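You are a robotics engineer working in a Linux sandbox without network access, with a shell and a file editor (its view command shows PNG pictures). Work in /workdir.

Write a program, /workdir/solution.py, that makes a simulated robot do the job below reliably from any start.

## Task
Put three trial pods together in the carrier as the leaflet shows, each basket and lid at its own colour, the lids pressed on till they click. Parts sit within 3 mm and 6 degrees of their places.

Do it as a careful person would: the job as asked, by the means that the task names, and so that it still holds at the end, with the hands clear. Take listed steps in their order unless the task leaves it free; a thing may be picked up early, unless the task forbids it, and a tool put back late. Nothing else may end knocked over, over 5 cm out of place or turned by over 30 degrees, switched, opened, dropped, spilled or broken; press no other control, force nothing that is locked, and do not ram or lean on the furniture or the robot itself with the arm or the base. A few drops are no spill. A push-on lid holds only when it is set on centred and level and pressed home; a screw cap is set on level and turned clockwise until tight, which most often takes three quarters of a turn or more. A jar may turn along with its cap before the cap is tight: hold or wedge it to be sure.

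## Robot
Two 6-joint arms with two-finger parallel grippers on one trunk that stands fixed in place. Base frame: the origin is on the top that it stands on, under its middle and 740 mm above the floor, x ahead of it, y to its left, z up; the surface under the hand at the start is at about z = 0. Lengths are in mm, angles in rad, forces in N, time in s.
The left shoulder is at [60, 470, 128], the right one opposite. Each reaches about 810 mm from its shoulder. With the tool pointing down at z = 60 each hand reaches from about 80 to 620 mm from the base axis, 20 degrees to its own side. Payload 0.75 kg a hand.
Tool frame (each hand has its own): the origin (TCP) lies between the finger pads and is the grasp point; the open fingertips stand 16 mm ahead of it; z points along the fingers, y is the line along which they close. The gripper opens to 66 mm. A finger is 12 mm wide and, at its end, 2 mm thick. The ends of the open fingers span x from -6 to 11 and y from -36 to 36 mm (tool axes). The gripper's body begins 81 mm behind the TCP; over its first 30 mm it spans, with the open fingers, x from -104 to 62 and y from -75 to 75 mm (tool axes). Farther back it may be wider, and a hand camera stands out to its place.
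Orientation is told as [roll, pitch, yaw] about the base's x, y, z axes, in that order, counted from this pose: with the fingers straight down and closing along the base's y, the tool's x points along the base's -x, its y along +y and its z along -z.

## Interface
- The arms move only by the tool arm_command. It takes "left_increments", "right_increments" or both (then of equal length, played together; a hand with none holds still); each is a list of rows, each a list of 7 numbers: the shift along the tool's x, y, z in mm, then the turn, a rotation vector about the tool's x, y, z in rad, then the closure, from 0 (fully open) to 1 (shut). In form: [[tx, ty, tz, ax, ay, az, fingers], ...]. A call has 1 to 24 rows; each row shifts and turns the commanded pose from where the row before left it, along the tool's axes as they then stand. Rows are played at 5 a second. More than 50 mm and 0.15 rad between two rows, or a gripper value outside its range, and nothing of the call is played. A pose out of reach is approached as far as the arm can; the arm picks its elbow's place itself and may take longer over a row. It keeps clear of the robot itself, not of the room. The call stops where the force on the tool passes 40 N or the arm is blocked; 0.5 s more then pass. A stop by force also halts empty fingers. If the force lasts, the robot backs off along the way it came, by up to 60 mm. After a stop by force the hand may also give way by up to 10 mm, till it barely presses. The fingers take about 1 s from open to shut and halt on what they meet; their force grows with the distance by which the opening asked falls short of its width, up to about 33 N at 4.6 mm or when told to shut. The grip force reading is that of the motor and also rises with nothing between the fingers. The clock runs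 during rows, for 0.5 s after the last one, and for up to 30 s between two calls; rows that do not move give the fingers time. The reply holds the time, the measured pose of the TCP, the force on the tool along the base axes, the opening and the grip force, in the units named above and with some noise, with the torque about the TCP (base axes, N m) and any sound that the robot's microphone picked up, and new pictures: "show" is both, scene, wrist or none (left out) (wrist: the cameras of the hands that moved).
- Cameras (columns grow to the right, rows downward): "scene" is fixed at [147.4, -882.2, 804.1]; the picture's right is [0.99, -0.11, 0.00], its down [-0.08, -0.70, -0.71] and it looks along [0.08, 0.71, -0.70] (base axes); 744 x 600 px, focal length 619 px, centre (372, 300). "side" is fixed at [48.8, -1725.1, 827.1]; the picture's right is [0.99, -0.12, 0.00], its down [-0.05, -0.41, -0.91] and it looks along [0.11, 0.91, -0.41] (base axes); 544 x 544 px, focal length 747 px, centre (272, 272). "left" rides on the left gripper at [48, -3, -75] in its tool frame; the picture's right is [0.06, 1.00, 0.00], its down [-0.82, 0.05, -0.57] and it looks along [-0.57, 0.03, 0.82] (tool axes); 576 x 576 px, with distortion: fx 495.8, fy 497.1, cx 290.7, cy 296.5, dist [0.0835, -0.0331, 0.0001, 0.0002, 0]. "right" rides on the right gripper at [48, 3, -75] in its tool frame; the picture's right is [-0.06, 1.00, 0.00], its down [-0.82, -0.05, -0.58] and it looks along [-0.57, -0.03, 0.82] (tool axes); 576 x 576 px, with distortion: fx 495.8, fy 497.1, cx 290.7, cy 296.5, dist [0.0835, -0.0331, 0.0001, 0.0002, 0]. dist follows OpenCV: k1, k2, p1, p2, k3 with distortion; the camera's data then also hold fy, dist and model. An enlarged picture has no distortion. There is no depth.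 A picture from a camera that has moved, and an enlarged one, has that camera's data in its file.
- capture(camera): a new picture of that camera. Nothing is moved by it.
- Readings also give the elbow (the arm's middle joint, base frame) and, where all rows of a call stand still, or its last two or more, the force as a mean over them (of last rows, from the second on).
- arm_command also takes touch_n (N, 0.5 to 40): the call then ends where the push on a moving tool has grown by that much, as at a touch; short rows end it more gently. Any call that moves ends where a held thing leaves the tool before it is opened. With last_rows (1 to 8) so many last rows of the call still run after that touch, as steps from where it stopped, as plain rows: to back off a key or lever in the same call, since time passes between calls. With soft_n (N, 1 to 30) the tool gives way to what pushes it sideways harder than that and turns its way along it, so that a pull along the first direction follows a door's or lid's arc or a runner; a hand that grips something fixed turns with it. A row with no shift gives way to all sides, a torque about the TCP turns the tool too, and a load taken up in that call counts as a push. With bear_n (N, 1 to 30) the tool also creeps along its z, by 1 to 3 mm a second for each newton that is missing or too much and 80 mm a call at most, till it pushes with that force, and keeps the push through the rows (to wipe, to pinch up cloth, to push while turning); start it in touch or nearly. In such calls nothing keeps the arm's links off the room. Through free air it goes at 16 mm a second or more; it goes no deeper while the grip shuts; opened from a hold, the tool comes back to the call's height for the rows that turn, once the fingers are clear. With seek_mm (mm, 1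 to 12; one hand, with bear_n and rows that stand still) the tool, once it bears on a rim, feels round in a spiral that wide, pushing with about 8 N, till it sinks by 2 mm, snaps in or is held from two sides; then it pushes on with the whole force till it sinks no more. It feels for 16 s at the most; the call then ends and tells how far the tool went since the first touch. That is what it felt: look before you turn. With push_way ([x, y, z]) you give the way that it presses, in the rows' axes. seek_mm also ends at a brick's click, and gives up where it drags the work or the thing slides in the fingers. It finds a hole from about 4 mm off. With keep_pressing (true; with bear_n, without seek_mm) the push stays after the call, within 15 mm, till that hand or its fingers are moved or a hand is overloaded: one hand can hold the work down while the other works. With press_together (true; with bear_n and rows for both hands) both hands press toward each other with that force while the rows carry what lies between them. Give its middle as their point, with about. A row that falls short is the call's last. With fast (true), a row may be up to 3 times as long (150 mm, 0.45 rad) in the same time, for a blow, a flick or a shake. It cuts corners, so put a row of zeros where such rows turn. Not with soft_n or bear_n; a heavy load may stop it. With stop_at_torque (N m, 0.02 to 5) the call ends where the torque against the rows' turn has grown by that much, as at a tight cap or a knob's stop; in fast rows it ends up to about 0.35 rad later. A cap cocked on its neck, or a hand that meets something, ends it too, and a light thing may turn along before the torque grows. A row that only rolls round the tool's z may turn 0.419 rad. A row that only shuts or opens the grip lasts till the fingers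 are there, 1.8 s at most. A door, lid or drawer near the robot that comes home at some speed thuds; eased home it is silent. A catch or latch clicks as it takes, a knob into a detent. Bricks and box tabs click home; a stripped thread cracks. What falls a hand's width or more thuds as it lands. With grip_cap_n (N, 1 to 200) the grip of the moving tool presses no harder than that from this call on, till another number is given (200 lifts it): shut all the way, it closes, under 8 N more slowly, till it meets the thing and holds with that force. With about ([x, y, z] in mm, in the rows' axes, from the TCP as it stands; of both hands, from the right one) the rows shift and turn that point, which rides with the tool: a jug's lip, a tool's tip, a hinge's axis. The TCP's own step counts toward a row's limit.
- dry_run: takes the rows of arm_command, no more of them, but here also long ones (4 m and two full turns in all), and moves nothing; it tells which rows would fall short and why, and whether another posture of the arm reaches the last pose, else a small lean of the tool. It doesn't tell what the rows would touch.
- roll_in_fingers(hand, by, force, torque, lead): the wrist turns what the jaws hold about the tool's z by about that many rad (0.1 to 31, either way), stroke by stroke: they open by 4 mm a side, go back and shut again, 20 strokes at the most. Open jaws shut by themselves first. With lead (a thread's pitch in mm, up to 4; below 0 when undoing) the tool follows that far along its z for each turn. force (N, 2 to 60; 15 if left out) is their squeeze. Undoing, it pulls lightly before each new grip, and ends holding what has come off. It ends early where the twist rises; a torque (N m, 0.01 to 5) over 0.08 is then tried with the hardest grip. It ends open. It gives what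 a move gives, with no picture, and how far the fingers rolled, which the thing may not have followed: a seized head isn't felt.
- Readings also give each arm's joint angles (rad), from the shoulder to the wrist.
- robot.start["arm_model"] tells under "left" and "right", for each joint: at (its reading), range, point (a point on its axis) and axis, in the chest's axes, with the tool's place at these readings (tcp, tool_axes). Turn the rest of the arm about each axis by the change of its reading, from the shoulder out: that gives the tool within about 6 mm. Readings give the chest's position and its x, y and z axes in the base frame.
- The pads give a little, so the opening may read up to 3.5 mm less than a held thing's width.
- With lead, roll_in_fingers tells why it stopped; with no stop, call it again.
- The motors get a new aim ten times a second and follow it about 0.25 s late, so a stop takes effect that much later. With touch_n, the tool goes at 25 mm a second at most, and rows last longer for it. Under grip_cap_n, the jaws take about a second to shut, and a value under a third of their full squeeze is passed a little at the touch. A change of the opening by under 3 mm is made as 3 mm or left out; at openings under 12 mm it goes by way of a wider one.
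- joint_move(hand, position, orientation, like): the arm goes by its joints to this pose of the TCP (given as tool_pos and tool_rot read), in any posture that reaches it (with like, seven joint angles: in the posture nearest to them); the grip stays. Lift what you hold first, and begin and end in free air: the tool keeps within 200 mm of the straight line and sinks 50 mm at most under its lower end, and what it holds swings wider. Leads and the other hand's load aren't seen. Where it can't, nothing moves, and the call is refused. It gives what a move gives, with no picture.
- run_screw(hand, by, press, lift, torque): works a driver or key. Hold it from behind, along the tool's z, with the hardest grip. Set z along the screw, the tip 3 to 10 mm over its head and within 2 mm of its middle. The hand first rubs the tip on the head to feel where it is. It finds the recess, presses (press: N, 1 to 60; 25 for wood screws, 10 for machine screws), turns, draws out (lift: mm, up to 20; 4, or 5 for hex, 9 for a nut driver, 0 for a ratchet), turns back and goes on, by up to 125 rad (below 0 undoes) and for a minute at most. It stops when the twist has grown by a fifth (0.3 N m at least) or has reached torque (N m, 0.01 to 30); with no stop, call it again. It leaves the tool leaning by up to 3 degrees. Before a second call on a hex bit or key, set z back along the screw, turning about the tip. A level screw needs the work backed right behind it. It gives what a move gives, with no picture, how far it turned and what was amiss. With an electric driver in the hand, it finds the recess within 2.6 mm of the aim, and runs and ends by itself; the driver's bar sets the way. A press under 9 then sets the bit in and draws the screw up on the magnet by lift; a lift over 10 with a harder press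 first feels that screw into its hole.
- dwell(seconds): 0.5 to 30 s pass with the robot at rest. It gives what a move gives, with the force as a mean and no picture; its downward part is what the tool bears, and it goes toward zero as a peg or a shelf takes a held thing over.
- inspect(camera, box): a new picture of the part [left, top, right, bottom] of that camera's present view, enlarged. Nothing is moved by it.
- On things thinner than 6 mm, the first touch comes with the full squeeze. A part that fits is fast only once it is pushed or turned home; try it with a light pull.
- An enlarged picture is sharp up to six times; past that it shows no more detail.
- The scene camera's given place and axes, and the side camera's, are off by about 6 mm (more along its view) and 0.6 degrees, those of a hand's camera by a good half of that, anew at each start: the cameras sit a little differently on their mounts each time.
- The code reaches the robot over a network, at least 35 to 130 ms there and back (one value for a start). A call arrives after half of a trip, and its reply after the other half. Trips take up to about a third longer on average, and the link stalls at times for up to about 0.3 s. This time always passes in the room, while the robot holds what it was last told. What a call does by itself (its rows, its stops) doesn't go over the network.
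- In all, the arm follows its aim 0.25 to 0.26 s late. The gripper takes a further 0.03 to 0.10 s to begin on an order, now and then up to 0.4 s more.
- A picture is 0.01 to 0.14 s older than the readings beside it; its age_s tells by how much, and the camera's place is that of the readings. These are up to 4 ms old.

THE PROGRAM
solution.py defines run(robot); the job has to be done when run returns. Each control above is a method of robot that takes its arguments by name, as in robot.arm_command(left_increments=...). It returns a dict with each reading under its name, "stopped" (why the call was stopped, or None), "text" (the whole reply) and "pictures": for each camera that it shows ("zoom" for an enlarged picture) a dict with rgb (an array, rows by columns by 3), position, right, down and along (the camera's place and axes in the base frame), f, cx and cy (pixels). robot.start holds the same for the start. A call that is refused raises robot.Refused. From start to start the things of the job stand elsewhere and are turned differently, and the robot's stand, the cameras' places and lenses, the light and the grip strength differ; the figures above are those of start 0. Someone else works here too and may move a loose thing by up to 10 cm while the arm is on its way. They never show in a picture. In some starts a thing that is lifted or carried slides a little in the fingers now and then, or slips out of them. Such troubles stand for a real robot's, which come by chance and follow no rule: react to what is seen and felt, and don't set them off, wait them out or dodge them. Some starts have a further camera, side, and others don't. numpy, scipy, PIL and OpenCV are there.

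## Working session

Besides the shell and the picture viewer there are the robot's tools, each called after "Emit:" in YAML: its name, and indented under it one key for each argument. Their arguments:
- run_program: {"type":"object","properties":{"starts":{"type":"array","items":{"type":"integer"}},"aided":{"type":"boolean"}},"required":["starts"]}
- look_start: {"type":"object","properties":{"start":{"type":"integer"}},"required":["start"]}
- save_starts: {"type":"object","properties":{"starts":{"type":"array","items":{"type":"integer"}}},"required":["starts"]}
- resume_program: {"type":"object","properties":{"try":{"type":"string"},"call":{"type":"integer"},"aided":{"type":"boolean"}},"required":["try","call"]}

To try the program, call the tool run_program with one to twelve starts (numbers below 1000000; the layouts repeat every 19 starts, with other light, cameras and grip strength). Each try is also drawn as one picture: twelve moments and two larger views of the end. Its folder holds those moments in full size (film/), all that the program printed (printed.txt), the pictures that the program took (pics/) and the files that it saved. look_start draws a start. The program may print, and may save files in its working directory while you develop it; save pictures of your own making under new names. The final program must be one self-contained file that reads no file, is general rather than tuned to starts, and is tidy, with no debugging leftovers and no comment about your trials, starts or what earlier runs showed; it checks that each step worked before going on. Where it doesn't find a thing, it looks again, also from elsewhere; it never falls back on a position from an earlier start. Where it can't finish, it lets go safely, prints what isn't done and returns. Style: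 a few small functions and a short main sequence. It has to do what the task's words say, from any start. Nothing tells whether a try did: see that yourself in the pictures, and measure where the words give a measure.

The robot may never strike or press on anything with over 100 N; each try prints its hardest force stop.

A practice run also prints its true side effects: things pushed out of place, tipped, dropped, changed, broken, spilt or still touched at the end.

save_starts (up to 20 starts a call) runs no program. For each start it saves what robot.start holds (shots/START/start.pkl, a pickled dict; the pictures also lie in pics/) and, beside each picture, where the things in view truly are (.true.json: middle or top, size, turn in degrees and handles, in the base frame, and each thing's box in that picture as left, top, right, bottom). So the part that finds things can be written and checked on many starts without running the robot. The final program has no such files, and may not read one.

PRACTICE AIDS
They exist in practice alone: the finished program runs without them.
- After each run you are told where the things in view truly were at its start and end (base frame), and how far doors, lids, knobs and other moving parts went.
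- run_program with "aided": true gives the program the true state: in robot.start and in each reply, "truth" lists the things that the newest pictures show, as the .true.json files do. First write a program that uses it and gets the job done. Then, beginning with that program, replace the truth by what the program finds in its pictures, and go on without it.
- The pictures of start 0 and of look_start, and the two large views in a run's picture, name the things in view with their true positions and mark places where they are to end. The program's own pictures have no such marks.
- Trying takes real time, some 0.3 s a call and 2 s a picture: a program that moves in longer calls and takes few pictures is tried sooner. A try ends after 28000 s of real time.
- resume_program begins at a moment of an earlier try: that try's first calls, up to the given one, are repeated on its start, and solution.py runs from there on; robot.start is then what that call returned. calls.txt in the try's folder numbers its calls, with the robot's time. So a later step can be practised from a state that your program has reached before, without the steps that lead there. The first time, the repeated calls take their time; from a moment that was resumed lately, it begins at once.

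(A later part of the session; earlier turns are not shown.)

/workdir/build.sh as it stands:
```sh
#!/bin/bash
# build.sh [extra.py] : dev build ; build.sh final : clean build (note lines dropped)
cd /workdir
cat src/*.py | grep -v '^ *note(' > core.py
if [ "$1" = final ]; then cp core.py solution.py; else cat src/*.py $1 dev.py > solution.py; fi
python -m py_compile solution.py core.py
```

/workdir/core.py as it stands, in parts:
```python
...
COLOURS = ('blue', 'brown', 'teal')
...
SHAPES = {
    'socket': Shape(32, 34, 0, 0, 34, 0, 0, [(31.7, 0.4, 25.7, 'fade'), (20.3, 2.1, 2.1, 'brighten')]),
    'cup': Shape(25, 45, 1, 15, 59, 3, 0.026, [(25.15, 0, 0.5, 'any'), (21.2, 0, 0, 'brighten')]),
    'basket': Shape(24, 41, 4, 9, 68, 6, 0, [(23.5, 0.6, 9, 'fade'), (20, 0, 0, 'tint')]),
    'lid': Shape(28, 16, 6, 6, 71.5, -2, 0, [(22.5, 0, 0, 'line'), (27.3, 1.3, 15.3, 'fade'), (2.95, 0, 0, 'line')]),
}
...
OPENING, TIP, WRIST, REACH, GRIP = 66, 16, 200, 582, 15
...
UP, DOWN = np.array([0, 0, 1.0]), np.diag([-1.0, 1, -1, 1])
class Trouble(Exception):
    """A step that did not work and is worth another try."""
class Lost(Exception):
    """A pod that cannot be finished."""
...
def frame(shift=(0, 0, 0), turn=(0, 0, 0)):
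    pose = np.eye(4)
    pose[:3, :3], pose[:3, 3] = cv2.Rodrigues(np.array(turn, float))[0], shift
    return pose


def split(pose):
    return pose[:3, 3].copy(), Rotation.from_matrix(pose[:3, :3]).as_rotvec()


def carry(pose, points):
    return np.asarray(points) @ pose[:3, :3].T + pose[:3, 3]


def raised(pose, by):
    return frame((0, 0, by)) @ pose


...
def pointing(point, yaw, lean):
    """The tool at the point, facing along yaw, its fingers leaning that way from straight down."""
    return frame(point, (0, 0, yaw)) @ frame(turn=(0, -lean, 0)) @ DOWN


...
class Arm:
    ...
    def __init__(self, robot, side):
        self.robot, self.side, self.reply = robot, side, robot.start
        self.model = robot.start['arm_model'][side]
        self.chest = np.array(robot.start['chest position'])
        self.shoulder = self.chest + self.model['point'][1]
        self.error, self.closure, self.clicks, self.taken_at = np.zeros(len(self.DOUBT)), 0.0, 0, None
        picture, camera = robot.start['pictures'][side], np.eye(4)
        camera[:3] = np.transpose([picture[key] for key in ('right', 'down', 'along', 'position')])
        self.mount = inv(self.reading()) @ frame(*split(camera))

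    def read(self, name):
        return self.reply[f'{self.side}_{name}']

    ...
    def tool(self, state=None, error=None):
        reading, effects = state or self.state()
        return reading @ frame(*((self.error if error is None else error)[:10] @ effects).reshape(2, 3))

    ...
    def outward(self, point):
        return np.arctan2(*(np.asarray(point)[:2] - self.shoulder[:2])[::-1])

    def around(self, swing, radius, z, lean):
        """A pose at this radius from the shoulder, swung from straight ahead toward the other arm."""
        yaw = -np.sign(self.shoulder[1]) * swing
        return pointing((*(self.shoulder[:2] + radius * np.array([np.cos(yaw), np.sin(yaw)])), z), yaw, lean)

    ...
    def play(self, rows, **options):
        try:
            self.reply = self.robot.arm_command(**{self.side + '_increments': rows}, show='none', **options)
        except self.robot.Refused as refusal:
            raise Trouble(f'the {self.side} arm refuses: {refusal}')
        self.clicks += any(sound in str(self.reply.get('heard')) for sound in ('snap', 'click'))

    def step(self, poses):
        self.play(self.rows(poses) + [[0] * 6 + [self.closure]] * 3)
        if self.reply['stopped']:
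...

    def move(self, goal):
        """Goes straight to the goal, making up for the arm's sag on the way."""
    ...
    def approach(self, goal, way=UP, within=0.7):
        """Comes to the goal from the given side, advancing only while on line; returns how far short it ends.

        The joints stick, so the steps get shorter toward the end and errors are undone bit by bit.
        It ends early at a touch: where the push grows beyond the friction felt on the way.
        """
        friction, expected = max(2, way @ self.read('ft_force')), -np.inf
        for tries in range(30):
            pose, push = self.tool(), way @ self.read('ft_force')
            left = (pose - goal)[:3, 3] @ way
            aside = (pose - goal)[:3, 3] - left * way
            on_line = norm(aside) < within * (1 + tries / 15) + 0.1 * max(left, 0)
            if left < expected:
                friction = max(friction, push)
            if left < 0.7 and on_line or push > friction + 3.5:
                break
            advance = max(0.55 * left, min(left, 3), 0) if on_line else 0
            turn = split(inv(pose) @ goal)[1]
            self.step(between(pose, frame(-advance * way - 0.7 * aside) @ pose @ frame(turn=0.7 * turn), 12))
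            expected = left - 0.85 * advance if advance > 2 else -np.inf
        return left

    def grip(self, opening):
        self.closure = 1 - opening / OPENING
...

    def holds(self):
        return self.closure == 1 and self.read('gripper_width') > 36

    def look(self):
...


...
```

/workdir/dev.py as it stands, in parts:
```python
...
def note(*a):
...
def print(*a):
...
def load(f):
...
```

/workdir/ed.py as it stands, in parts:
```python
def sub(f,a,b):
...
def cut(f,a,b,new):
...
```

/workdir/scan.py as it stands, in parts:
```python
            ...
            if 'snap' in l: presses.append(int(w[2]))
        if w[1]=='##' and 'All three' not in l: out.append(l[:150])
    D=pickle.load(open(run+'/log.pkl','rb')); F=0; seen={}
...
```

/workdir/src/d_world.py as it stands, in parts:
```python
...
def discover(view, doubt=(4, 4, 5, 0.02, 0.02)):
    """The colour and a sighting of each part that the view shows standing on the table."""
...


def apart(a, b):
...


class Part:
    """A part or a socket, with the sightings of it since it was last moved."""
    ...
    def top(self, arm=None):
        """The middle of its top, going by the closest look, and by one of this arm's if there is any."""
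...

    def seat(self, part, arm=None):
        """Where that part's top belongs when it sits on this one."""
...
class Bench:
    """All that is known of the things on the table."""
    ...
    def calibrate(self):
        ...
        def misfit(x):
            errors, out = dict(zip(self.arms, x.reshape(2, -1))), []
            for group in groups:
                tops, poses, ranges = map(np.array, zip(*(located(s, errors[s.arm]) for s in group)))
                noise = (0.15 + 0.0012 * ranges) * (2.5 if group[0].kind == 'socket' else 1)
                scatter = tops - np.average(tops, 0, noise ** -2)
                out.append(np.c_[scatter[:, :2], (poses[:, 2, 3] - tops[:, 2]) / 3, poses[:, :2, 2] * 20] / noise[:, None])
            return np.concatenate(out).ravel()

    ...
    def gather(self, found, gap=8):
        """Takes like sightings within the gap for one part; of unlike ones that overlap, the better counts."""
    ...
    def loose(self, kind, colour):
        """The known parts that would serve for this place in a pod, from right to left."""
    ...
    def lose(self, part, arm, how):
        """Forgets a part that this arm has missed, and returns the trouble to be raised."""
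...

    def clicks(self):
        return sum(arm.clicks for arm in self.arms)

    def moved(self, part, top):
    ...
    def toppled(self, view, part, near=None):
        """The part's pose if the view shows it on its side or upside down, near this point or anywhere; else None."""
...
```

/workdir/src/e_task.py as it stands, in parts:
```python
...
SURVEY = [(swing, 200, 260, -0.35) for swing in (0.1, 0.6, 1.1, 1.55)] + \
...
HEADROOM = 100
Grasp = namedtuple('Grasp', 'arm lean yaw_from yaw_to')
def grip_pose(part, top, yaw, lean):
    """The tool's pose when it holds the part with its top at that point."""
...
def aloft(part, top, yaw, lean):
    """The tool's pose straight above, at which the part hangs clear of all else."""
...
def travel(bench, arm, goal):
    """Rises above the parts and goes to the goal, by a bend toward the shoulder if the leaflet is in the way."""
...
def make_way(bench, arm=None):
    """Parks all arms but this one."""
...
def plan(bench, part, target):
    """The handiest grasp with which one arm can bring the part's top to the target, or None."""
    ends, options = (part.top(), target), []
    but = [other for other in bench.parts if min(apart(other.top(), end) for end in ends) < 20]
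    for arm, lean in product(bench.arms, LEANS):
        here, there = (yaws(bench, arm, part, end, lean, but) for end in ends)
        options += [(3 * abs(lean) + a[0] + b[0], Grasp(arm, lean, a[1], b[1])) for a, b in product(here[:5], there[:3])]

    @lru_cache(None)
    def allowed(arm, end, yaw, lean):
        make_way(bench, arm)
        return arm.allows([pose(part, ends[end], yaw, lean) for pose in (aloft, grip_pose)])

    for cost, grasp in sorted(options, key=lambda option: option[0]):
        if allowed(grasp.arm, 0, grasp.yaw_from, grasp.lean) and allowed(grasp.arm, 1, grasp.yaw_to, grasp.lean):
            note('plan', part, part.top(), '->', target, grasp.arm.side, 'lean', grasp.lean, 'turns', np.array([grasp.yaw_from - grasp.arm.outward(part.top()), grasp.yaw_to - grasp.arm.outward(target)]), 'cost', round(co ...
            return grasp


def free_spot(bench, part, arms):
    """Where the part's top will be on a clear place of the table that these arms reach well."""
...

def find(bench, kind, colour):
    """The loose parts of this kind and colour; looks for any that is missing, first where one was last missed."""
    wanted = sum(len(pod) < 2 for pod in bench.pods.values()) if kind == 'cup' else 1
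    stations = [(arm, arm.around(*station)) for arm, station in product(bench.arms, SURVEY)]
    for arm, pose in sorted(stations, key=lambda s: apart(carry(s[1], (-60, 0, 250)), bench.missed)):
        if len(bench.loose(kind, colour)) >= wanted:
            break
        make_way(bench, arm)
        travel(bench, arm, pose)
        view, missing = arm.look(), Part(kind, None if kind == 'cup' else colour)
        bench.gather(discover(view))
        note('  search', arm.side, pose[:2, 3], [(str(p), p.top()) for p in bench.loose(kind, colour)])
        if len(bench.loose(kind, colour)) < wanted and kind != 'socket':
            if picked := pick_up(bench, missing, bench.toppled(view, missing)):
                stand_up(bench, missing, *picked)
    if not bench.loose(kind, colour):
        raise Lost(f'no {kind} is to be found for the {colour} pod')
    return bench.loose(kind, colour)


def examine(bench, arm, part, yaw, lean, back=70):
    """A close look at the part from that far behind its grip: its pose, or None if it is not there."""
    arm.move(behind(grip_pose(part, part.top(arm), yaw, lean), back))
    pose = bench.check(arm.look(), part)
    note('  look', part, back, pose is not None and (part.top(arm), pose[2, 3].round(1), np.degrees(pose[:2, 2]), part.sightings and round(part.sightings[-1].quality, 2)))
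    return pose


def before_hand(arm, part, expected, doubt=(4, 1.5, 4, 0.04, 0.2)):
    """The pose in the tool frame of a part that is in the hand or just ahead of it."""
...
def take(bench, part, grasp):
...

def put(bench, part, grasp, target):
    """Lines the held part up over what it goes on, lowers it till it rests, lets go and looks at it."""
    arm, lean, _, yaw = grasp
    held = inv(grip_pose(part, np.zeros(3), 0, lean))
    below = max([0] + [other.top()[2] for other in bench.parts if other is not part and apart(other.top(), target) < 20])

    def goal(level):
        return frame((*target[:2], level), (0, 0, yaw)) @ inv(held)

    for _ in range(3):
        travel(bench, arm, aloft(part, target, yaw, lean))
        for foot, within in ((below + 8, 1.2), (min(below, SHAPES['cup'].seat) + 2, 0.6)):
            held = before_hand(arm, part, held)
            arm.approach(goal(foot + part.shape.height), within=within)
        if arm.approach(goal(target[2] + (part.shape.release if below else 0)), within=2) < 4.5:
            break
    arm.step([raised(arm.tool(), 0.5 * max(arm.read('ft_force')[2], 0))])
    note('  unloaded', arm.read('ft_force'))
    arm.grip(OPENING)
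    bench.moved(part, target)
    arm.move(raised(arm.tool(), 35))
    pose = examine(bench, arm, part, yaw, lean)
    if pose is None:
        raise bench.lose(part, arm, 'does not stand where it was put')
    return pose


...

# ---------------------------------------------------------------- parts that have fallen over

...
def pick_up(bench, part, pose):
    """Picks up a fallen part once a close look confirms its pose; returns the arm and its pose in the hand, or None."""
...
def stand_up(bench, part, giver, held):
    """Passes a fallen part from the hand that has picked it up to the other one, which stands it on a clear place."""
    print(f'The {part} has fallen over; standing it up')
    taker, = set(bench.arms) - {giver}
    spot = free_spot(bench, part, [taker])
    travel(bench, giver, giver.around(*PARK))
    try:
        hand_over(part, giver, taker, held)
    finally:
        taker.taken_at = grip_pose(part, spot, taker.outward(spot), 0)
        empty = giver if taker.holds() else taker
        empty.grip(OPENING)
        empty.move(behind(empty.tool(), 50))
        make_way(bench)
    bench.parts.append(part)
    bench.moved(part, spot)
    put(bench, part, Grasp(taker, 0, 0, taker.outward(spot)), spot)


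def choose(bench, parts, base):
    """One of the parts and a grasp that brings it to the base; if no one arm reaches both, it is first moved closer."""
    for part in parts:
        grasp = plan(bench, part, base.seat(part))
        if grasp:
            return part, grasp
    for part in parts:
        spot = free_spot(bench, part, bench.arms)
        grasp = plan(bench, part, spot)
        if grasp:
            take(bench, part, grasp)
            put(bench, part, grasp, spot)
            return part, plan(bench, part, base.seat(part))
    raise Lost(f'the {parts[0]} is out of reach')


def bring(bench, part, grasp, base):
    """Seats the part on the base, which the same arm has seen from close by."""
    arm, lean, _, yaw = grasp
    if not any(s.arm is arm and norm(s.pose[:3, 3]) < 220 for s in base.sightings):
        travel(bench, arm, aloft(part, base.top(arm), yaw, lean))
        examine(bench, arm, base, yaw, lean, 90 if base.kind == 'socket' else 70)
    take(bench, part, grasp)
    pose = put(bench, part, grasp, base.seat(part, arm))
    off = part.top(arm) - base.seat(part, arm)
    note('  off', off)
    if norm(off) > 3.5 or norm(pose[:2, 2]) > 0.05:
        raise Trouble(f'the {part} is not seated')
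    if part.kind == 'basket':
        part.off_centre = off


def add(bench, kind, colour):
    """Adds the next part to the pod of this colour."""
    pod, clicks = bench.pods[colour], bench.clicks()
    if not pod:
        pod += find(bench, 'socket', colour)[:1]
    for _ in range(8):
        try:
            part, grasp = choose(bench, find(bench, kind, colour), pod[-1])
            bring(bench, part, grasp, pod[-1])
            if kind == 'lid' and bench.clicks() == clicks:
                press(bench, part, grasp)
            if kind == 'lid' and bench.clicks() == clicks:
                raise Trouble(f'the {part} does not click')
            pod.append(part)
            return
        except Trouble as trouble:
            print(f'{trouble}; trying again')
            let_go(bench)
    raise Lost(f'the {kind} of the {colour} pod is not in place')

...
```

```bash
cd /workdir && cp -r src old/src_v4 && python - <<'E'
from ed import *
A='src/c_arm.py'
sub(A,"self.error, self.closure, self.clicks, self.taken_at = np.zeros(len(self.DOUBT)), 0.0, 0, None","self.error, self.closure, self.clicks, self.taken_at = np.zeros(len(self.DOUBT)), 0.0, [], None")
sub(A,"""        self.clicks += any(sound in str(self.reply.get('heard')) for sound in ('snap', 'click'))
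""","""        if any(sound in str(self.reply.get('heard')) for sound in ('snap', 'click')):
            self.clicks.append(self.tool()[:3, 3])
""")
sub(A,"max(2, way @ self.read('ft_force')), -np.inf","np.clip(way @ self.read('ft_force'), 2, 12), -np.inf")
sub(A,"return self.closure == 1 and self.read('gripper_width') > 36","return self.closure == 1 and self.read('gripper_width') > 30 and self.read('gripper_force') > 4")
W='src/d_world.py'
sub(W,"""    def clicks(self):
        return sum(arm.clicks for arm in self.arms)
""","""    def clicked(self, lid):
        return any(apart(place, lid.top()) < 40 for arm in self.arms for place in arm.clicks)
""")
sub(W,"errors, out = dict(zip(self.arms, x.reshape(2, -1))), []","errors, out = dict(zip(self.arms, x.reshape(2, -1))), [np.zeros((0, 5))]")
T='src/e_task.py'
sub(T,"    for cost, grasp in sorted(options, key=lambda option: option[0]):","    for _, grasp in sorted(options, key=lambda option: option[0]):")
sub(T,"'cost', round(cost, 1)","'cost', round(_, 1)")
cut(T,"def find(bench","def examine(","")
cut(T,"def put(bench","# ---------------------------------------------------------------- parts that have fallen over",'''def lower(bench, part, grasp, target):
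    """Lines the held part up over what it goes on and lowers it till it rests; if it catches, starts again."""
    arm, lean, _, yaw = grasp
    held = inv(grip_pose(part, np.zeros(3), 0, lean))
    below = max([0] + [other.top()[2] for other in bench.parts if other is not part and apart(other.top(), target) < 20])

    def goal(level):
        return frame((*target[:2], level), (0, 0, yaw)) @ inv(held)

    for attempt in range(3):
        if attempt:
            arm.move(aloft(part, target, yaw, lean))
        for foot, within in ((below + 8, 1.2), (min(below, SHAPES['cup'].seat) + 2, 0.6)):
            held = before_hand(arm, part, held)
            arm.approach(goal(foot + part.shape.height), within=within)
        if arm.approach(goal(target[2] + (part.shape.release if below else 0)), within=2) < 4.5:
            break
    arm.step([raised(arm.tool(), 0.5 * max(arm.read('ft_force')[2], 0))])
    note('  unloaded', arm.read('ft_force'))


def put(bench, part, grasp, target):
    """Sets the held part down with its top at the target; one that slips out on the way down may have landed there."""
    arm, lean, _, yaw = grasp
    travel(bench, arm, aloft(part, target, yaw, lean))
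    try:
        lower(bench, part, grasp, target)
    except Trouble:
        if arm.holds():
            raise
    arm.grip(OPENING)
    bench.moved(part, target)
    arm.move(raised(arm.tool(), 35))


def confirm(bench, part, grasp, target):
    """Checks by a close look that the part stands level with its top at the target; returns how far off that is."""
    pose = examine(bench, grasp.arm, part, grasp.yaw_to, grasp.lean)
    if pose is None:
        raise bench.lose(part, grasp.arm, 'is not where it was put')
    off = part.top(grasp.arm) - target
    note('  off', off)
    if norm(off) > 3.5 or norm(pose[:2, 2]) > 0.05:
        raise Trouble(f'the {part} does not sit right')
    return off


def let_go(bench):
    """Opens the hands; what one still holds is first put back where it was taken."""
    for arm in bench.arms:
        with suppress(Trouble):
            if arm.holds() and norm((arm.tool() - arm.taken_at)[:3, 3]) > 5:
                travel(bench, arm, raised(arm.taken_at, HEADROOM))
                arm.approach(arm.taken_at, within=2)
        if arm.closure:
            arm.grip(OPENING)


def press(bench, lid, grasp):
    """Presses on the lid's middle with the fingertips, harder and harder, till it clicks."""
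    arm, lean, _, yaw = grasp
    arm.grip(24)
    goal = pointing(lid.top(arm) + 2 * UP, yaw, lean) @ frame((5 * np.sign(lean), 0, -TIP))
    arm.approach(goal, within=1)
    way = arm.tool()[:3, :3].T @ pointing((0, 0, 0), arm.outward(lid.top(arm)), -0.3)[:3, 2]
    for force in (10, 17, 23, 29):
        if not bench.clicked(lid):
            arm.play([[0] * 6 + [arm.closure]] * 15, bear_n=force, push_way=way.tolist())
            note('  press', force, (arm.tool() - goal)[:3, 3], arm.read('mean force'), arm.reply.get('heard'), arm.reply['stopped'])
    arm.move(raised(goal, 35))
    arm.grip(OPENING)
    if not bench.clicked(lid):
        raise Trouble(f'the {lid} does not click')


''')
cut(T,"    bench.parts.append(part)\n    bench.moved(part, spot)",None,'''    put(bench, part, grasp, spot)
    bench.parts.append(part)


# ---------------------------------------------------------------- the job

def find(bench, kind, colour):
    """The loose parts of this kind and colour; looks for any that is missing, first where one was last missed."""
    wanted = sum(len(pod) < 2 for pod in bench.pods.values()) if kind == 'cup' else 1
    stations = [(arm, arm.around(*station)) for arm, station in product(bench.arms, SURVEY)]
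    for arm, pose in sorted(stations, key=lambda s: apart(carry(s[1], (-60, 0, 250)), bench.missed)):
        if len(bench.loose(kind, colour)) >= wanted:
            break
        make_way(bench, arm)
        travel(bench, arm, pose)
        view, missing = arm.look(), Part(kind, None if kind == 'cup' else colour)
        bench.gather(discover(view))
        note('  search', arm.side, pose[:2, 3], [(str(p), p.top()) for p in bench.loose(kind, colour)])
        if len(bench.loose(kind, colour)) < wanted and kind != 'socket':
            if picked := pick_up(bench, missing, bench.toppled(view, missing)):
                stand_up(bench, missing, *picked)
    if not bench.loose(kind, colour):
        raise Lost(f'no {kind} is to be found for the {colour} pod')
    return bench.loose(kind, colour)


def choose(bench, parts, base):
    """One of the parts and a grasp that brings it to the base; if no one arm reaches both, it is first moved closer."""
    for part in parts:
        if grasp := plan(bench, part, base.seat(part)):
            return part, grasp
    for part in parts:
        spot = free_spot(bench, part, bench.arms)
        if grasp := plan(bench, part, spot):
            take(bench, part, grasp)
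            put(bench, part, grasp, spot)
            if grasp := plan(bench, part, base.seat(part)):
                return part, grasp
    raise Lost(f'the {parts[0]} is out of reach')


def add(bench, kind, colour):
    """Adds the next part to the pod of this colour, with an arm that has first seen the pod from close by."""
    pod = bench.pods[colour]
    if not pod:
        pod += find(bench, 'socket', colour)[:1]
    base = pod[-1]
    part, grasp = choose(bench, find(bench, kind, colour), base)
    arm, lean, _, yaw = grasp
    if not any(s.arm is arm and norm(s.pose[:3, 3]) < 220 for s in base.sightings):
        travel(bench, arm, aloft(part, base.top(arm), yaw, lean))
        examine(bench, arm, base, yaw, lean, 90 if base.kind == 'socket' else 70)
    take(bench, part, grasp)
    put(bench, part, grasp, base.seat(part, arm))
    off = confirm(bench, part, grasp, base.seat(part, arm))
    if kind == 'basket':
        part.off_centre = off
    if kind == 'lid' and not bench.clicked(part):
        press(bench, part, grasp)
        confirm(bench, part, grasp, base.seat(part, arm))
    pod.append(part)


def persist(bench, step, *arguments):
    """Tries a step till it has worked or cannot work; tells whether it has."""
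    for _ in range(8):
        try:
            step(bench, *arguments)
            return True
        except Trouble as trouble:
            print(f'Trouble: {trouble}')
            let_go(bench)
        except Lost as reason:
            print(f'Giving up: {reason}')
            break
    return False


def run(robot):
    bench = Bench(robot)
    colours = COLOURS if persist(bench, survey) else []
    for kind in ('cup', 'basket', 'lid'):
        colours = [colour for colour in colours if persist(bench, add, kind, colour)]
    persist(bench, make_way)
    for colour in COLOURS:
        print(f'The {colour} pod is done.' if colour in colours else f'The {colour} pod is NOT done.')
''')
sub(T,"""    spot = free_spot(bench, part, [taker])
    travel(bench, giver""","""    spot = free_spot(bench, part, [taker])
    grasp = Grasp(taker, 0, 0, taker.outward(spot))
    travel(bench, giver""")
sub(T,"grip_pose(part, spot, taker.outward(spot), 0)","grip_pose(part, spot, grasp.yaw_to, 0)")
E
sed -i "s/if w\[1\]=='##' and 'All three' not in l/if w[1]=='##' and 'pod is done' not in l/" scan.py
./build.sh; python -m pyflakes core.py 2>/dev/null; sed -n '/^def stand_up/,/^# ----/p' src/e_task.py
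```

```text
def stand_up(bench, part, giver, held):
    """Passes a fallen part from the hand that has picked it up to the other one, which stands it on a clear place."""
    print(f'The {part} has fallen over; standing it up')
    taker, = set(bench.arms) - {giver}
    spot = free_spot(bench, part, [taker])
    grasp = Grasp(taker, 0, 0, taker.outward(spot))
    travel(bench, giver, giver.around(*PARK))
    try:
        hand_over(part, giver, taker, held)
    finally:
        taker.taken_at = grip_pose(part, spot, grasp.yaw_to, 0)
        empty = giver if taker.holds() else taker
        empty.grip(OPENING)
        empty.move(behind(empty.tool(), 50))
        make_way(bench)
    put(bench, part, grasp, spot)
    bench.parts.append(part)


# ---------------------------------------------------------------- the job
```

Emit:
run_program:
  starts: [213,401,404,405,406,407,408,409,410,411,413,414]
  aided: true

```text
start 213: the program ran to its end; ended at 626 s after 455 calls; force stops 0; side effects: none; picture: runs/031_start213/film.png
truly, at the start (base frame, mm): empty pod cup middle [177.0, 159.0, 22.0], turned 147.0 degrees; teal filter basket middle [304.0, -257.0, 21.0], turned 75.0 degrees; empty pod cup middle [337.0, -55.0, 22.0], turned 141.0 degrees; brown filter basket middle [362.0, -410.0, 21.0], turned -163.0 degrees; empty pod cup middle [285.0, 230.0, 22.0], turned 62.0 degrees; blue filter basket middle [126.0, -242.0, 21.0], turned -176.0 degrees; teal pod lid middle [37.0, -173.0, 8.0], turned 80.0 degrees; brown pod lid middle [116.0, 64.0, 8.0], turned -17.0 degrees; blue pod lid middle [55.0, -96.0, 8.0], turned 5.0 degrees; pod leaflet middle [508.0, -74.0, 133.0], turned -89.0 degrees
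truly, at the end (base frame, mm): empty pod cup middle [260.0, -50.0, 36.0], turned 151.0 degrees; teal filter basket middle [259.0, 41.0, 47.0], turned 103.0 degrees; empty pod cup middle [260.0, -140.0, 36.0], turned -166.0 degrees; brown filter basket middle [261.0, -49.0, 47.0], turned -109.0 degrees; empty pod cup middle [260.0, 40.0, 36.0], turned 40.0 degrees; blue filter basket middle [260.0, -141.0, 47.0], turned 168.0 degrees; teal pod lid middle [260.0, 40.0, 63.0], turned 54.0 degrees; brown pod lid middle [260.0, -50.0, 62.0], turned -36.0 degrees; blue pod lid middle [260.0, -140.0, 62.0], turned -26.0 degrees
The blue pod is done.
The brown pod is done.
The teal pod is done.

start 401: the program ran to its end; ended at 593 s after 439 calls; force stops 0; side effects: none; picture: runs/031_start401/film.png
truly, at the start (base frame, mm): empty pod cup middle [381.0, 102.0, 22.0], turned -149.0 degrees; teal filter basket middle [481.0, -219.0, 21.0], turned 138.0 degrees; empty pod cup middle [432.0, 224.0, 22.0], turned 52.0 degrees; brown filter basket middle [433.0, -324.0, 21.0], turned -77.0 degrees; empty pod cup middle [208.0, 131.0, 22.0], turned -81.0 degrees; blue filter basket middle [292.0, -351.0, 21.0], turned 56.0 degrees; teal pod lid middle [161.0, -119.0, 8.0], turned -20.0 degrees; brown pod lid middle [247.0, 36.0, 8.0], turned 10.0 degrees; blue pod lid middle [263.0, -54.0, 8.0], turned -18.0 degrees; pod leaflet middle [661.0, -180.0, 133.0], turned -90.0 degrees
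truly, at the end (base frame, mm): empty pod cup middle [410.0, -190.0, 36.0], turned -170.0 degrees; teal filter basket middle [411.0, -9.0, 47.0], turned -175.0 degrees; empty pod cup middle [410.0, -10.0, 36.0], turned 35.0 degrees; brown filter basket middle [410.0, -99.0, 47.0], turned -54.0 degrees; empty pod cup middle [410.0, -100.0, 36.0], turned -114.0 degrees; blue filter basket middle [409.0, -190.0, 47.0], turned 68.0 degrees; teal pod lid middle [410.0, -10.0, 62.0], turned -42.0 degrees; brown pod lid middle [410.0, -101.0, 63.0], turned -12.0 degrees; blue pod lid middle [410.0, -190.0, 63.0], turned -43.0 degrees
Trouble: the empty cup is not where it was
The blue pod is done.
The brown pod is done.
The teal pod is done.

start 404: the program ran to its end; ended at 566 s after 421 calls; force stops 0; side effects: none; picture: runs/031_start404/film.png
truly, at the start (base frame, mm): empty pod cup middle [388.0, 100.0, 22.0], turned 142.0 degrees; teal filter basket middle [465.0, -315.0, 21.0], turned 116.0 degrees; empty pod cup middle [182.0, -89.0, 22.0], turned -80.0 degrees; brown filter basket middle [459.0, -430.0, 21.0], turned -17.0 degrees; empty pod cup middle [304.0, 196.0, 22.0], turned 77.0 degrees; blue filter basket middle [378.0, -356.0, 21.0], turned 35.0 degrees; teal pod lid middle [263.0, -176.0, 8.0], turned -5.0 degrees; brown pod lid middle [290.0, 31.0, 8.0], turned 29.0 degrees; blue pod lid middle [294.0, -58.0, 8.0], turned -20.0 degrees; pod leaflet middle [666.0, -33.0, 133.0], turned -87.0 degrees
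truly, at the end (base frame, mm): empty pod cup middle [410.0, -100.0, 36.0], turned 129.0 degrees; teal filter basket middle [411.0, -10.0, 47.0], turned 149.0 degrees; empty pod cup middle [410.0, -190.0, 36.0], turned -115.0 degrees; brown filter basket middle [410.0, -100.0, 47.0], turned 26.0 degrees; empty pod cup middle [410.0, -10.0, 36.0], turned 69.0 degrees; blue filter basket middle [410.0, -190.0, 47.0], turned 54.0 degrees; teal pod lid middle [410.0, -10.0, 63.0], turned -7.0 degrees; brown pod lid middle [410.0, -100.0, 63.0], turned 12.0 degrees; blue pod lid middle [410.0, -190.0, 63.0], turned 9.0 degrees
Trouble: the brown lid is not where it was
The blue pod is done.
The brown pod is done.
The teal pod is done.

start 405: the program ran to its end; ended at 700 s after 504 calls; force stops 0; side effects: none; picture: runs/031_start405/film.png
truly, at the start (base frame, mm): empty pod cup middle [402.0, 245.0, 22.0], turned -9.0 degrees; teal filter basket middle [456.0, -266.0, 21.0], turned -177.0 degrees; empty pod cup middle [452.0, 124.0, 22.0], turned -112.0 degrees; brown filter basket middle [389.0, -391.0, 21.0], turned 103.0 degrees; empty pod cup middle [296.0, 290.0, 22.0], turned 37.0 degrees; blue filter basket middle [337.0, -246.0, 21.0], turned 92.0 degrees; teal pod lid middle [135.0, -140.0, 8.0], turned -151.0 degrees; brown pod lid middle [115.0, 111.0, 8.0], turned 165.0 degrees; blue pod lid middle [191.0, -37.0, 8.0], turned -1.0 degrees; pod leaflet middle [624.0, -71.0, 133.0], turned -89.0 degrees
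truly, at the end (base frame, mm): empty pod cup middle [360.0, -50.0, 36.0], turned -35.0 degrees; teal filter basket middle [360.0, 40.0, 47.0], turned -144.0 degrees; empty pod cup middle [360.0, -139.0, 36.0], turned -150.0 degrees; brown filter basket middle [361.0, -50.0, 47.0], turned 144.0 degrees; empty pod cup middle [360.0, 40.0, 36.0], turned 20.0 degrees; teal pod lid middle [360.0, 40.0, 63.0], turned -175.0 degrees; brown pod lid middle [361.0, -50.0, 63.0], turned 135.0 degrees; blue pod lid middle [361.0, -139.0, 63.0], turned -27.0 degrees
Trouble: the empty cup is not where it was
The blue pod is done.
The brown pod is done.
The teal pod is done.

start 406: the program ran to its end; ended at 558 s after 415 calls; force stops 0; side effects: none; picture: runs/031_start406/film.png
truly, at the start (base frame, mm): empty pod cup middle [421.0, 208.0, 22.0], turned -39.0 degrees; teal filter basket middle [401.0, -333.0, 21.0], turned 33.0 degrees; empty pod cup middle [234.0, 98.0, 22.0], turned -82.0 degrees; brown filter basket middle [255.0, -443.0, 21.0], turned 18.0 degrees; empty pod cup middle [420.0, 5.0, 22.0], turned -74.0 degrees; blue filter basket middle [315.0, -327.0, 21.0], turned -36.0 degrees; teal pod lid middle [172.0, -165.0, 8.0], turned 73.0 degrees; brown pod lid middle [149.0, 49.0, 8.0], turned -96.0 degrees; blue pod lid middle [154.0, -77.0, 8.0], turned -84.0 degrees; pod leaflet middle [574.0, -125.0, 133.0], turned -90.0 degrees
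truly, at the end (base frame, mm): empty pod cup middle [310.0, -10.0, 36.0], turned -64.0 degrees; teal filter basket middle [311.0, -9.0, 47.0], turned 74.0 degrees; empty pod cup middle [310.0, -100.0, 36.0], turned -102.0 degrees; brown filter basket middle [309.0, -100.0, 47.0], turned 67.0 degrees; empty pod cup middle [310.0, -190.0, 36.0], turned -80.0 degrees; blue filter basket middle [310.0, -190.0, 47.0], turned -18.0 degrees; teal pod lid middle [310.0, -9.0, 63.0], turned 66.0 degrees; brown pod lid middle [310.0, -100.0, 63.0], turned -120.0 degrees; blue pod lid middle [310.0, -191.0, 63.0], turned -114.0 degrees
Trouble: the blue lid is not where it was
The blue pod is done.
The brown pod is done.
The teal pod is done.

start 407: the program ran to its end; ended at 588 s after 437 calls; force stops 0; side effects: none; picture: runs/031_start407/film.png
truly, at the start (base frame, mm): empty pod cup middle [357.0, 365.0, 22.0], turned -85.0 degrees; teal filter basket middle [480.0, -337.0, 21.0], turned 142.0 degrees; empty pod cup middle [265.0, 165.0, 22.0], turned -31.0 degrees; brown filter basket middle [188.0, -359.0, 21.0], turned 140.0 degrees; empty pod cup middle [176.0, 241.0, 22.0], turned 167.0 degrees; blue filter basket middle [339.0, -300.0, 21.0], turned 29.0 degrees; teal pod lid middle [80.0, -107.0, 8.0], turned -77.0 degrees; brown pod lid middle [82.0, 89.0, 8.0], turned -28.0 degrees; blue pod lid middle [150.0, -20.0, 8.0], turned -12.0 degrees; pod leaflet middle [548.0, -38.0, 133.0], turned -97.0 degrees
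truly, at the end (base frame, mm): empty pod cup middle [310.0, 40.0, 36.0], turned -125.0 degrees; teal filter basket middle [309.0, 40.0, 47.0], turned -134.0 degrees; empty pod cup middle [310.0, -140.0, 36.0], turned -53.0 degrees; brown filter basket middle [310.0, -50.0, 47.0], turned 163.0 degrees; empty pod cup middle [310.0, -50.0, 36.0], turned 165.0 degrees; blue filter basket middle [310.0, -141.0, 47.0], turned 49.0 degrees; teal pod lid middle [311.0, 40.0, 63.0], turned -102.0 degrees; brown pod lid middle [310.0, -50.0, 63.0], turned -65.0 degrees; blue pod lid middle [310.0, -141.0, 63.0], turned -44.0 degrees
The blue pod is done.
The brown pod is done.
The teal pod is done.

start 408: the program ran to its end; ended at 676 s after 471 calls; force stops 0; side effects: none; picture: runs/031_start408/film.png
truly, at the start (base frame, mm): empty pod cup middle [451.0, 291.0, 22.0], turned -127.0 degrees; teal filter basket middle [506.0, -266.0, 21.0], turned 7.0 degrees; empty pod cup middle [490.0, 5.0, 22.0], turned -28.0 degrees; brown filter basket middle [483.0, -369.0, 21.0], turned 130.0 degrees; empty pod cup middle [342.0, 220.0, 22.0], turned -82.0 degrees; blue filter basket middle [347.0, -379.0, 21.0], turned 96.0 degrees; teal pod lid middle [213.0, -193.0, 8.0], turned -39.0 degrees; brown pod lid middle [222.0, 69.0, 8.0], turned 2.0 degrees; blue pod lid middle [241.0, -93.0, 8.0], turned 128.0 degrees; pod leaflet middle [676.0, -100.0, 133.0], turned -90.0 degrees
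truly, at the end (base frame, mm): empty pod cup middle [410.0, -10.0, 36.0], turned -152.0 degrees; teal filter basket middle [410.0, -10.0, 47.0], turned 41.0 degrees; empty pod cup middle [410.0, -190.0, 36.0], turned -35.0 degrees; brown filter basket middle [410.0, -101.0, 47.0], turned 164.0 degrees; empty pod cup middle [410.0, -100.0, 36.0], turned -101.0 degrees; blue filter basket middle [409.0, -190.0, 47.0], turned 110.0 degrees; teal pod lid middle [410.0, -10.0, 62.0], turned -46.0 degrees; brown pod lid middle [410.0, -100.0, 63.0], turned -25.0 degrees; blue pod lid middle [409.0, -190.0, 63.0], turned 102.0 degrees
Trouble: the empty cup is not where it was
The blue pod is done.
The brown pod is done.
The teal pod is done.

start 409: the program ran to its end; ended at 678 s after 481 calls; force stops 0; side effects: none; picture: runs/031_start409/film.png
truly, at the start (base frame, mm): empty pod cup middle [237.0, 234.0, 22.0], turned -107.0 degrees; teal filter basket middle [404.0, -282.0, 21.0], turned -179.0 degrees; empty pod cup middle [355.0, 173.0, 22.0], turned -27.0 degrees; brown filter basket middle [335.0, -486.0, 21.0], turned 125.0 degrees; empty pod cup middle [177.0, 124.0, 22.0], turned -163.0 degrees; blue filter basket middle [176.0, -345.0, 21.0], turned 169.0 degrees; teal pod lid middle [169.0, -262.0, 8.0], turned 172.0 degrees; brown pod lid middle [111.0, -6.0, 8.0], turned -179.0 degrees; blue pod lid middle [110.0, -181.0, 8.0], turned 176.0 degrees; pod leaflet middle [562.0, -128.0, 133.0], turned -95.0 degrees
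truly, at the end (base frame, mm): empty pod cup middle [310.0, -10.0, 36.0], turned -109.0 degrees; teal filter basket middle [310.0, -10.0, 47.0], turned 164.0 degrees; empty pod cup middle [310.0, -101.0, 36.0], turned -59.0 degrees; brown filter basket middle [309.0, -100.0, 47.0], turned -177.0 degrees; empty pod cup middle [310.0, -190.0, 36.0], turned 168.0 degrees; teal pod lid middle [310.0, -10.0, 63.0], turned 172.0 degrees; brown pod lid middle [310.0, -101.0, 62.0], turned 155.0 degrees; blue pod lid middle [310.0, -190.0, 62.0], turned 146.0 degrees
Trouble: the empty cup is not where it was
The blue pod is done.
The brown pod is done.
The teal pod is done.

start 410: the program ran to its end; ended at 629 s after 454 calls; force stops 0; side effects: none; picture: runs/031_start410/film.png
truly, at the start (base frame, mm): empty pod cup middle [402.0, 316.0, 22.0], turned -119.0 degrees; teal filter basket middle [521.0, -269.0, 21.0], turned -70.0 degrees; empty pod cup middle [506.0, 126.0, 22.0], turned -68.0 degrees; brown filter basket middle [449.0, -336.0, 21.0], turned 91.0 degrees; empty pod cup middle [512.0, -122.0, 22.0], turned -59.0 degrees; blue filter basket middle [343.0, -472.0, 21.0], turned 122.0 degrees; teal pod lid middle [197.0, -257.0, 8.0], turned 106.0 degrees; brown pod lid middle [219.0, -68.0, 8.0], turned 113.0 degrees; blue pod lid middle [217.0, -171.0, 8.0], turned -94.0 degrees; pod leaflet middle [671.0, -80.0, 133.0], turned -92.0 degrees
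truly, at the end (base frame, mm): empty pod cup middle [411.0, -9.0, 36.0], turned -150.0 degrees; teal filter basket middle [411.0, -9.0, 47.0], turned -38.0 degrees; empty pod cup middle [410.0, -100.0, 36.0], turned -97.0 degrees; brown filter basket middle [410.0, -101.0, 47.0], turned 121.0 degrees; empty pod cup middle [409.0, -190.0, 36.0], turned -60.0 degrees; blue filter basket middle [410.0, -189.0, 47.0], turned 170.0 degrees; teal pod lid middle [411.0, -10.0, 62.0], turned 101.0 degrees; brown pod lid middle [410.0, -100.0, 63.0], turned 91.0 degrees; blue pod lid middle [409.0, -190.0, 62.0], turned -120.0 degrees
The blue pod is done.
The brown pod is done.
The teal pod is done.

start 411: the program ran to its end; ended at 718 s after 511 calls; force stops 0; side effects: none; picture: runs/031_start411/film.png
truly, at the start (base frame, mm): empty pod cup middle [275.0, 133.0, 22.0], turned -78.0 degrees; teal filter basket middle [451.0, -286.0, 21.0], turned -9.0 degrees; empty pod cup middle [545.0, 97.0, 22.0], turned -33.0 degrees; brown filter basket middle [406.0, -380.0, 21.0], turned 124.0 degrees; empty pod cup middle [392.0, 275.0, 22.0], turned 3.0 degrees; blue filter basket middle [294.0, -308.0, 21.0], turned 6.0 degrees; teal pod lid middle [221.0, -101.0, 8.0], turned 113.0 degrees; brown pod lid middle [167.0, 5.0, 8.0], turned 161.0 degrees; blue pod lid middle [260.0, 14.0, 8.0], turned -11.0 degrees; pod leaflet middle [625.0, -211.0, 133.0], turned -80.0 degrees
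truly, at the end (base frame, mm): empty pod cup middle [410.0, -190.0, 36.0], turned -103.0 degrees; teal filter basket middle [411.0, -10.0, 47.0], turned 15.0 degrees; empty pod cup middle [410.0, -100.0, 36.0], turned -90.0 degrees; brown filter basket middle [410.0, -100.0, 47.0], turned 153.0 degrees; empty pod cup middle [410.0, -10.0, 36.0], turned -21.0 degrees; blue filter basket middle [409.0, -190.0, 47.0], turned 11.0 degrees; teal pod lid middle [410.0, -10.0, 63.0], turned 99.0 degrees; brown pod lid middle [410.0, -100.0, 62.0], turned 129.0 degrees; blue pod lid middle [410.0, -190.0, 63.0], turned -40.0 degrees; pod leaflet middle [625.0, -211.0, 133.0], turned -80.0 degrees
Trouble: the empty cup is not where it was
The blue pod is done.
The brown pod is done.
The teal pod is done.

start 413: the program ran to its end; ended at 805 s after 564 calls; force stops 0; side effects: none; picture: runs/031_start413/film.png
truly, at the start (base frame, mm): empty pod cup middle [519.0, -142.0, 22.0], turned -162.0 degrees; teal filter basket middle [498.0, -304.0, 21.0], turned -76.0 degrees; empty pod cup middle [491.0, 8.0, 22.0], turned 132.0 degrees; brown filter basket middle [375.0, -360.0, 21.0], turned 21.0 degrees; empty pod cup middle [411.0, 168.0, 22.0], turned 148.0 degrees; blue filter basket middle [257.0, -278.0, 21.0], turned -91.0 degrees; teal pod lid middle [178.0, -187.0, 8.0], turned -72.0 degrees; brown pod lid middle [239.0, -13.0, 8.0], turned -49.0 degrees; blue pod lid middle [265.0, -102.0, 8.0], turned 102.0 degrees; pod leaflet middle [666.0, -68.0, 133.0], turned -89.0 degrees
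truly, at the end (base frame, mm): empty pod cup middle [411.0, -190.0, 36.0], turned -150.0 degrees; teal filter basket middle [410.0, -9.0, 47.0], turned -39.0 degrees; empty pod cup middle [410.0, -100.0, 36.0], turned 139.0 degrees; brown filter basket middle [410.0, -99.0, 47.0], turned 49.0 degrees; empty pod cup middle [410.0, -10.0, 36.0], turned 140.0 degrees; blue filter basket middle [411.0, -189.0, 47.0], turned -90.0 degrees; teal pod lid middle [410.0, -10.0, 62.0], turned -85.0 degrees; brown pod lid middle [410.0, -100.0, 63.0], turned -71.0 degrees; blue pod lid middle [411.0, -190.0, 62.0], turned 131.0 degrees
Trouble: the empty cup is not where it was
Trouble: the right arm stopped: stopped in row 5 (right hand): the held thing left the tool; the commanded pose is now the measured one
Trouble: the blue lid is not where it was
The blue lid has fallen over; standing it up
The blue pod is done.
The brown pod is done.
The teal pod is done.

start 414: the program ran to its end; ended at 580 s after 427 calls; force stops 0; side effects: none; picture: runs/031_start414/film.png
truly, at the start (base frame, mm): empty pod cup middle [239.0, 18.0, 22.0], turned 11.0 degrees; teal filter basket middle [385.0, -301.0, 21.0], turned 84.0 degrees; empty pod cup middle [289.0, 161.0, 22.0], turned -139.0 degrees; brown filter basket middle [290.0, -390.0, 21.0], turned 16.0 degrees; empty pod cup middle [509.0, 187.0, 22.0], turned -21.0 degrees; blue filter basket middle [305.0, -289.0, 21.0], turned -101.0 degrees; teal pod lid middle [198.0, -228.0, 8.0], turned 139.0 degrees; brown pod lid middle [175.0, 143.0, 8.0], turned 109.0 degrees; blue pod lid middle [139.0, 47.0, 8.0], turned -106.0 degrees; pod leaflet middle [597.0, -82.0, 133.0], turned -93.0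 degrees
truly, at the end (base frame, mm): empty pod cup middle [360.0, -140.0, 36.0], turned -8.0 degrees; teal filter basket middle [361.0, 41.0, 47.0], turned 108.0 degrees; empty pod cup middle [360.0, -50.0, 36.0], turned -146.0 degrees; brown filter basket middle [360.0, -50.0, 47.0], turned 49.0 degrees; empty pod cup middle [360.0, 40.0, 36.0], turned -46.0 degrees; blue filter basket middle [361.0, -141.0, 47.0], turned -89.0 degrees; teal pod lid middle [360.0, 40.0, 62.0], turned 139.0 degrees; brown pod lid middle [360.0, -50.0, 63.0], turned 84.0 degrees; blue pod lid middle [360.0, -140.0, 63.0], turned -141.0 degrees
The blue pod is done.
The brown pod is done.
The teal pod is done.
```

```bash
cd /workdir && cp -r src old/src_v5 && python scan.py runs/031_* | grep -v " force " | cut -c1-150; cat > moved.py <<'E'
import sys,pickle,numpy as np,re
for run in sys.argv[1:]:
    D=pickle.load(open(run+'/log.pkl','rb')); L=D['log']; N=open(run+'/notes.txt').read().splitlines()
    for j,l in enumerate(N):
        if 'not where it was' in l:
            i=int(l.split()[0]); plan=[x for x in N[:j] if ' plan ' in x][-1]; p=np.array([float(x) for x in re.findall(r'-?\d+\.\d*',plan)[:2]]); kind=plan.split()[3]
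            T=[t for n,k,r in L[i-1:i+12] if isinstance(r,dict) for t in r.get('truth',[]) if kind in t['name']]
            t=min(T,key=lambda t:np.linalg.norm(t['centre'][:2]-p))
            nxt=[int(x.split()[0]) for x in N[j:] if ' plan ' in x][0]
            print(run[-3:],i,kind,p,'nearest true',t['centre'],t['tilt'],'dist',round(np.linalg.norm(t['centre'][:2]-p)),'searches',sum('search' in x for x in N[j:] if int(x.split()[0])<=nxt))
E
python moved.py runs/031_*
```

```text
runs/031_start213 455
runs/031_start401 439
     cup #2   74   held [ 1.   0.1 -0.2] [-0.2  0.3  0. ] 0.58 45.6
      148 ## Trouble: the empty cup is not where it was
     lid #1  367   held [1.7 0.4 3.9] [ 0.2 -0.2 -0. ] 0.81 54.4
runs/031_start404 421
     cup #2  115   held [-0.1  0.7  0.1] [-0.8  0.3  0. ] 0.65 45.1
      336 ## Trouble: the brown lid is not where it was
runs/031_start405 504
     cup #1   64   held [0.3 0.1 3.6] [0.2 0.4 0. ] 0.91 44.3
       99 ## Trouble: the empty cup is not where it was
     cup #1  130   held [-0.7 -0.2  2.1] [ 2.3 -0.7  0. ] 0.94 44.0
      196    approach 14 left -3.1 [-0.8  0.6  0. ] push -0.6 2.0
     cup #1  227   held [-0.2  0.2  1.4] [5.  0.4 0. ] 0.89 43.4
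     224 tilt empty pod cup [294.0, 295.0, 116.0] 6
runs/031_start406 415
     cup #1  115   held [-1.6 -0.1  3.6] [-1.3 -0.2  0. ] 0.79 44.6
      299 ## Trouble: the blue lid is not where it was
runs/031_start407 437
     cup #2   74   held [-0.7 -0.2  0.3] [ 0.4  0.1 -0. ] 0.61 44.5
      298    approach 14 left -2.1 [-0.2  0.9  0. ] push 1.1 2.0
runs/031_start408 471
      105 ## Trouble: the empty cup is not where it was
runs/031_start409 481
      150 ## Trouble: the empty cup is not where it was
     lid #3  404   held [ 0.3  0.  -0. ] [-0.3  1.7  0. ] 0.91 54.1
runs/031_start410 454
runs/031_start411 511
       56 ## Trouble: the empty cup is not where it was
     cup #1   88   held [0.5 0.3 0.7] [ 0.3  0.4 -0. ] 0.65 44.7
      318    approach 15 left -6.0 [-0.2 -0.3  0. ] push 1.3 2.0
runs/031_start413 564
      109 ## Trouble: the empty cup is not where it was
      343 ## Trouble: the right arm stopped: stopped in row 5 (right hand): the held thing left the tool; the commanded pose is now the measured one
      349 ## Trouble: the blue lid is not where it was
      366 ## The blue lid has fallen over; standing it up
     lid #3  381   held [ 0.4  0.1 -0.1] [ 0.2 -0.1  0. ] 0.95 65.9
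     343 None stopped in row 5 (right hand): the held thing left the tool; the commanded pose is now the measured one
     343 tilt blue pod lid [296.0, -41.0, 12.0] 171
     344 tilt blue pod lid [296.0, -42.0, 8.0] 180
     370 tilt blue pod lid [294.0, -336.0, 230.0] 149
     371 tilt blue pod lid [286.0, -192.0, 209.0] 119
     372 tilt blue pod lid [264.0, -51.0, 186.0] 93
     393 tilt blue pod lid [289.0, 117.0, 212.0] 61
     394 tilt blue pod lid [298.0, 294.0, 226.0] 31
runs/031_start414 427
cup off pct [0.5 0.9 1.1]
basket off pct [0.6 1.3 2.1]
lid off pct [0.7 1.2 1.6]
snap at (array([ 0, 17, 23]), array([24,  7,  5]))
401 148 cup [427.2 229.3] nearest true [473.0, 157.0, 22.0] 0 dist 86 searches 1
404 336 lid [286.2  29.9] nearest true [298.0, 93.0, 8.0] 0 dist 64 searches 1
405 99 cup [200.  60.] nearest true [155.0, 17.0, 22.0] 0 dist 62 searches 1
406 299 lid [158.2 -75.8] nearest true [160.0, -15.0, 8.0] 0 dist 61 searches 1
408 105 cup [343.5 220.4] nearest true [289.0, 251.0, 22.0] 0 dist 63 searches 2
409 150 cup [238.5 233.9] nearest true [245.0, 147.0, 22.0] 0 dist 87 searches 1
411 56 cup [285.4 128.9] nearest true [358.0, 137.0, 22.0] 0 dist 73 searches 1
413 109 cup [498.3   9.6] nearest true [529.0, -45.0, 22.0] 0 dist 63 searches 1
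413 349 lid [ 271.6 -101. ] nearest true [296.0, -42.0, 8.0] 180 dist 64 searches 1
```

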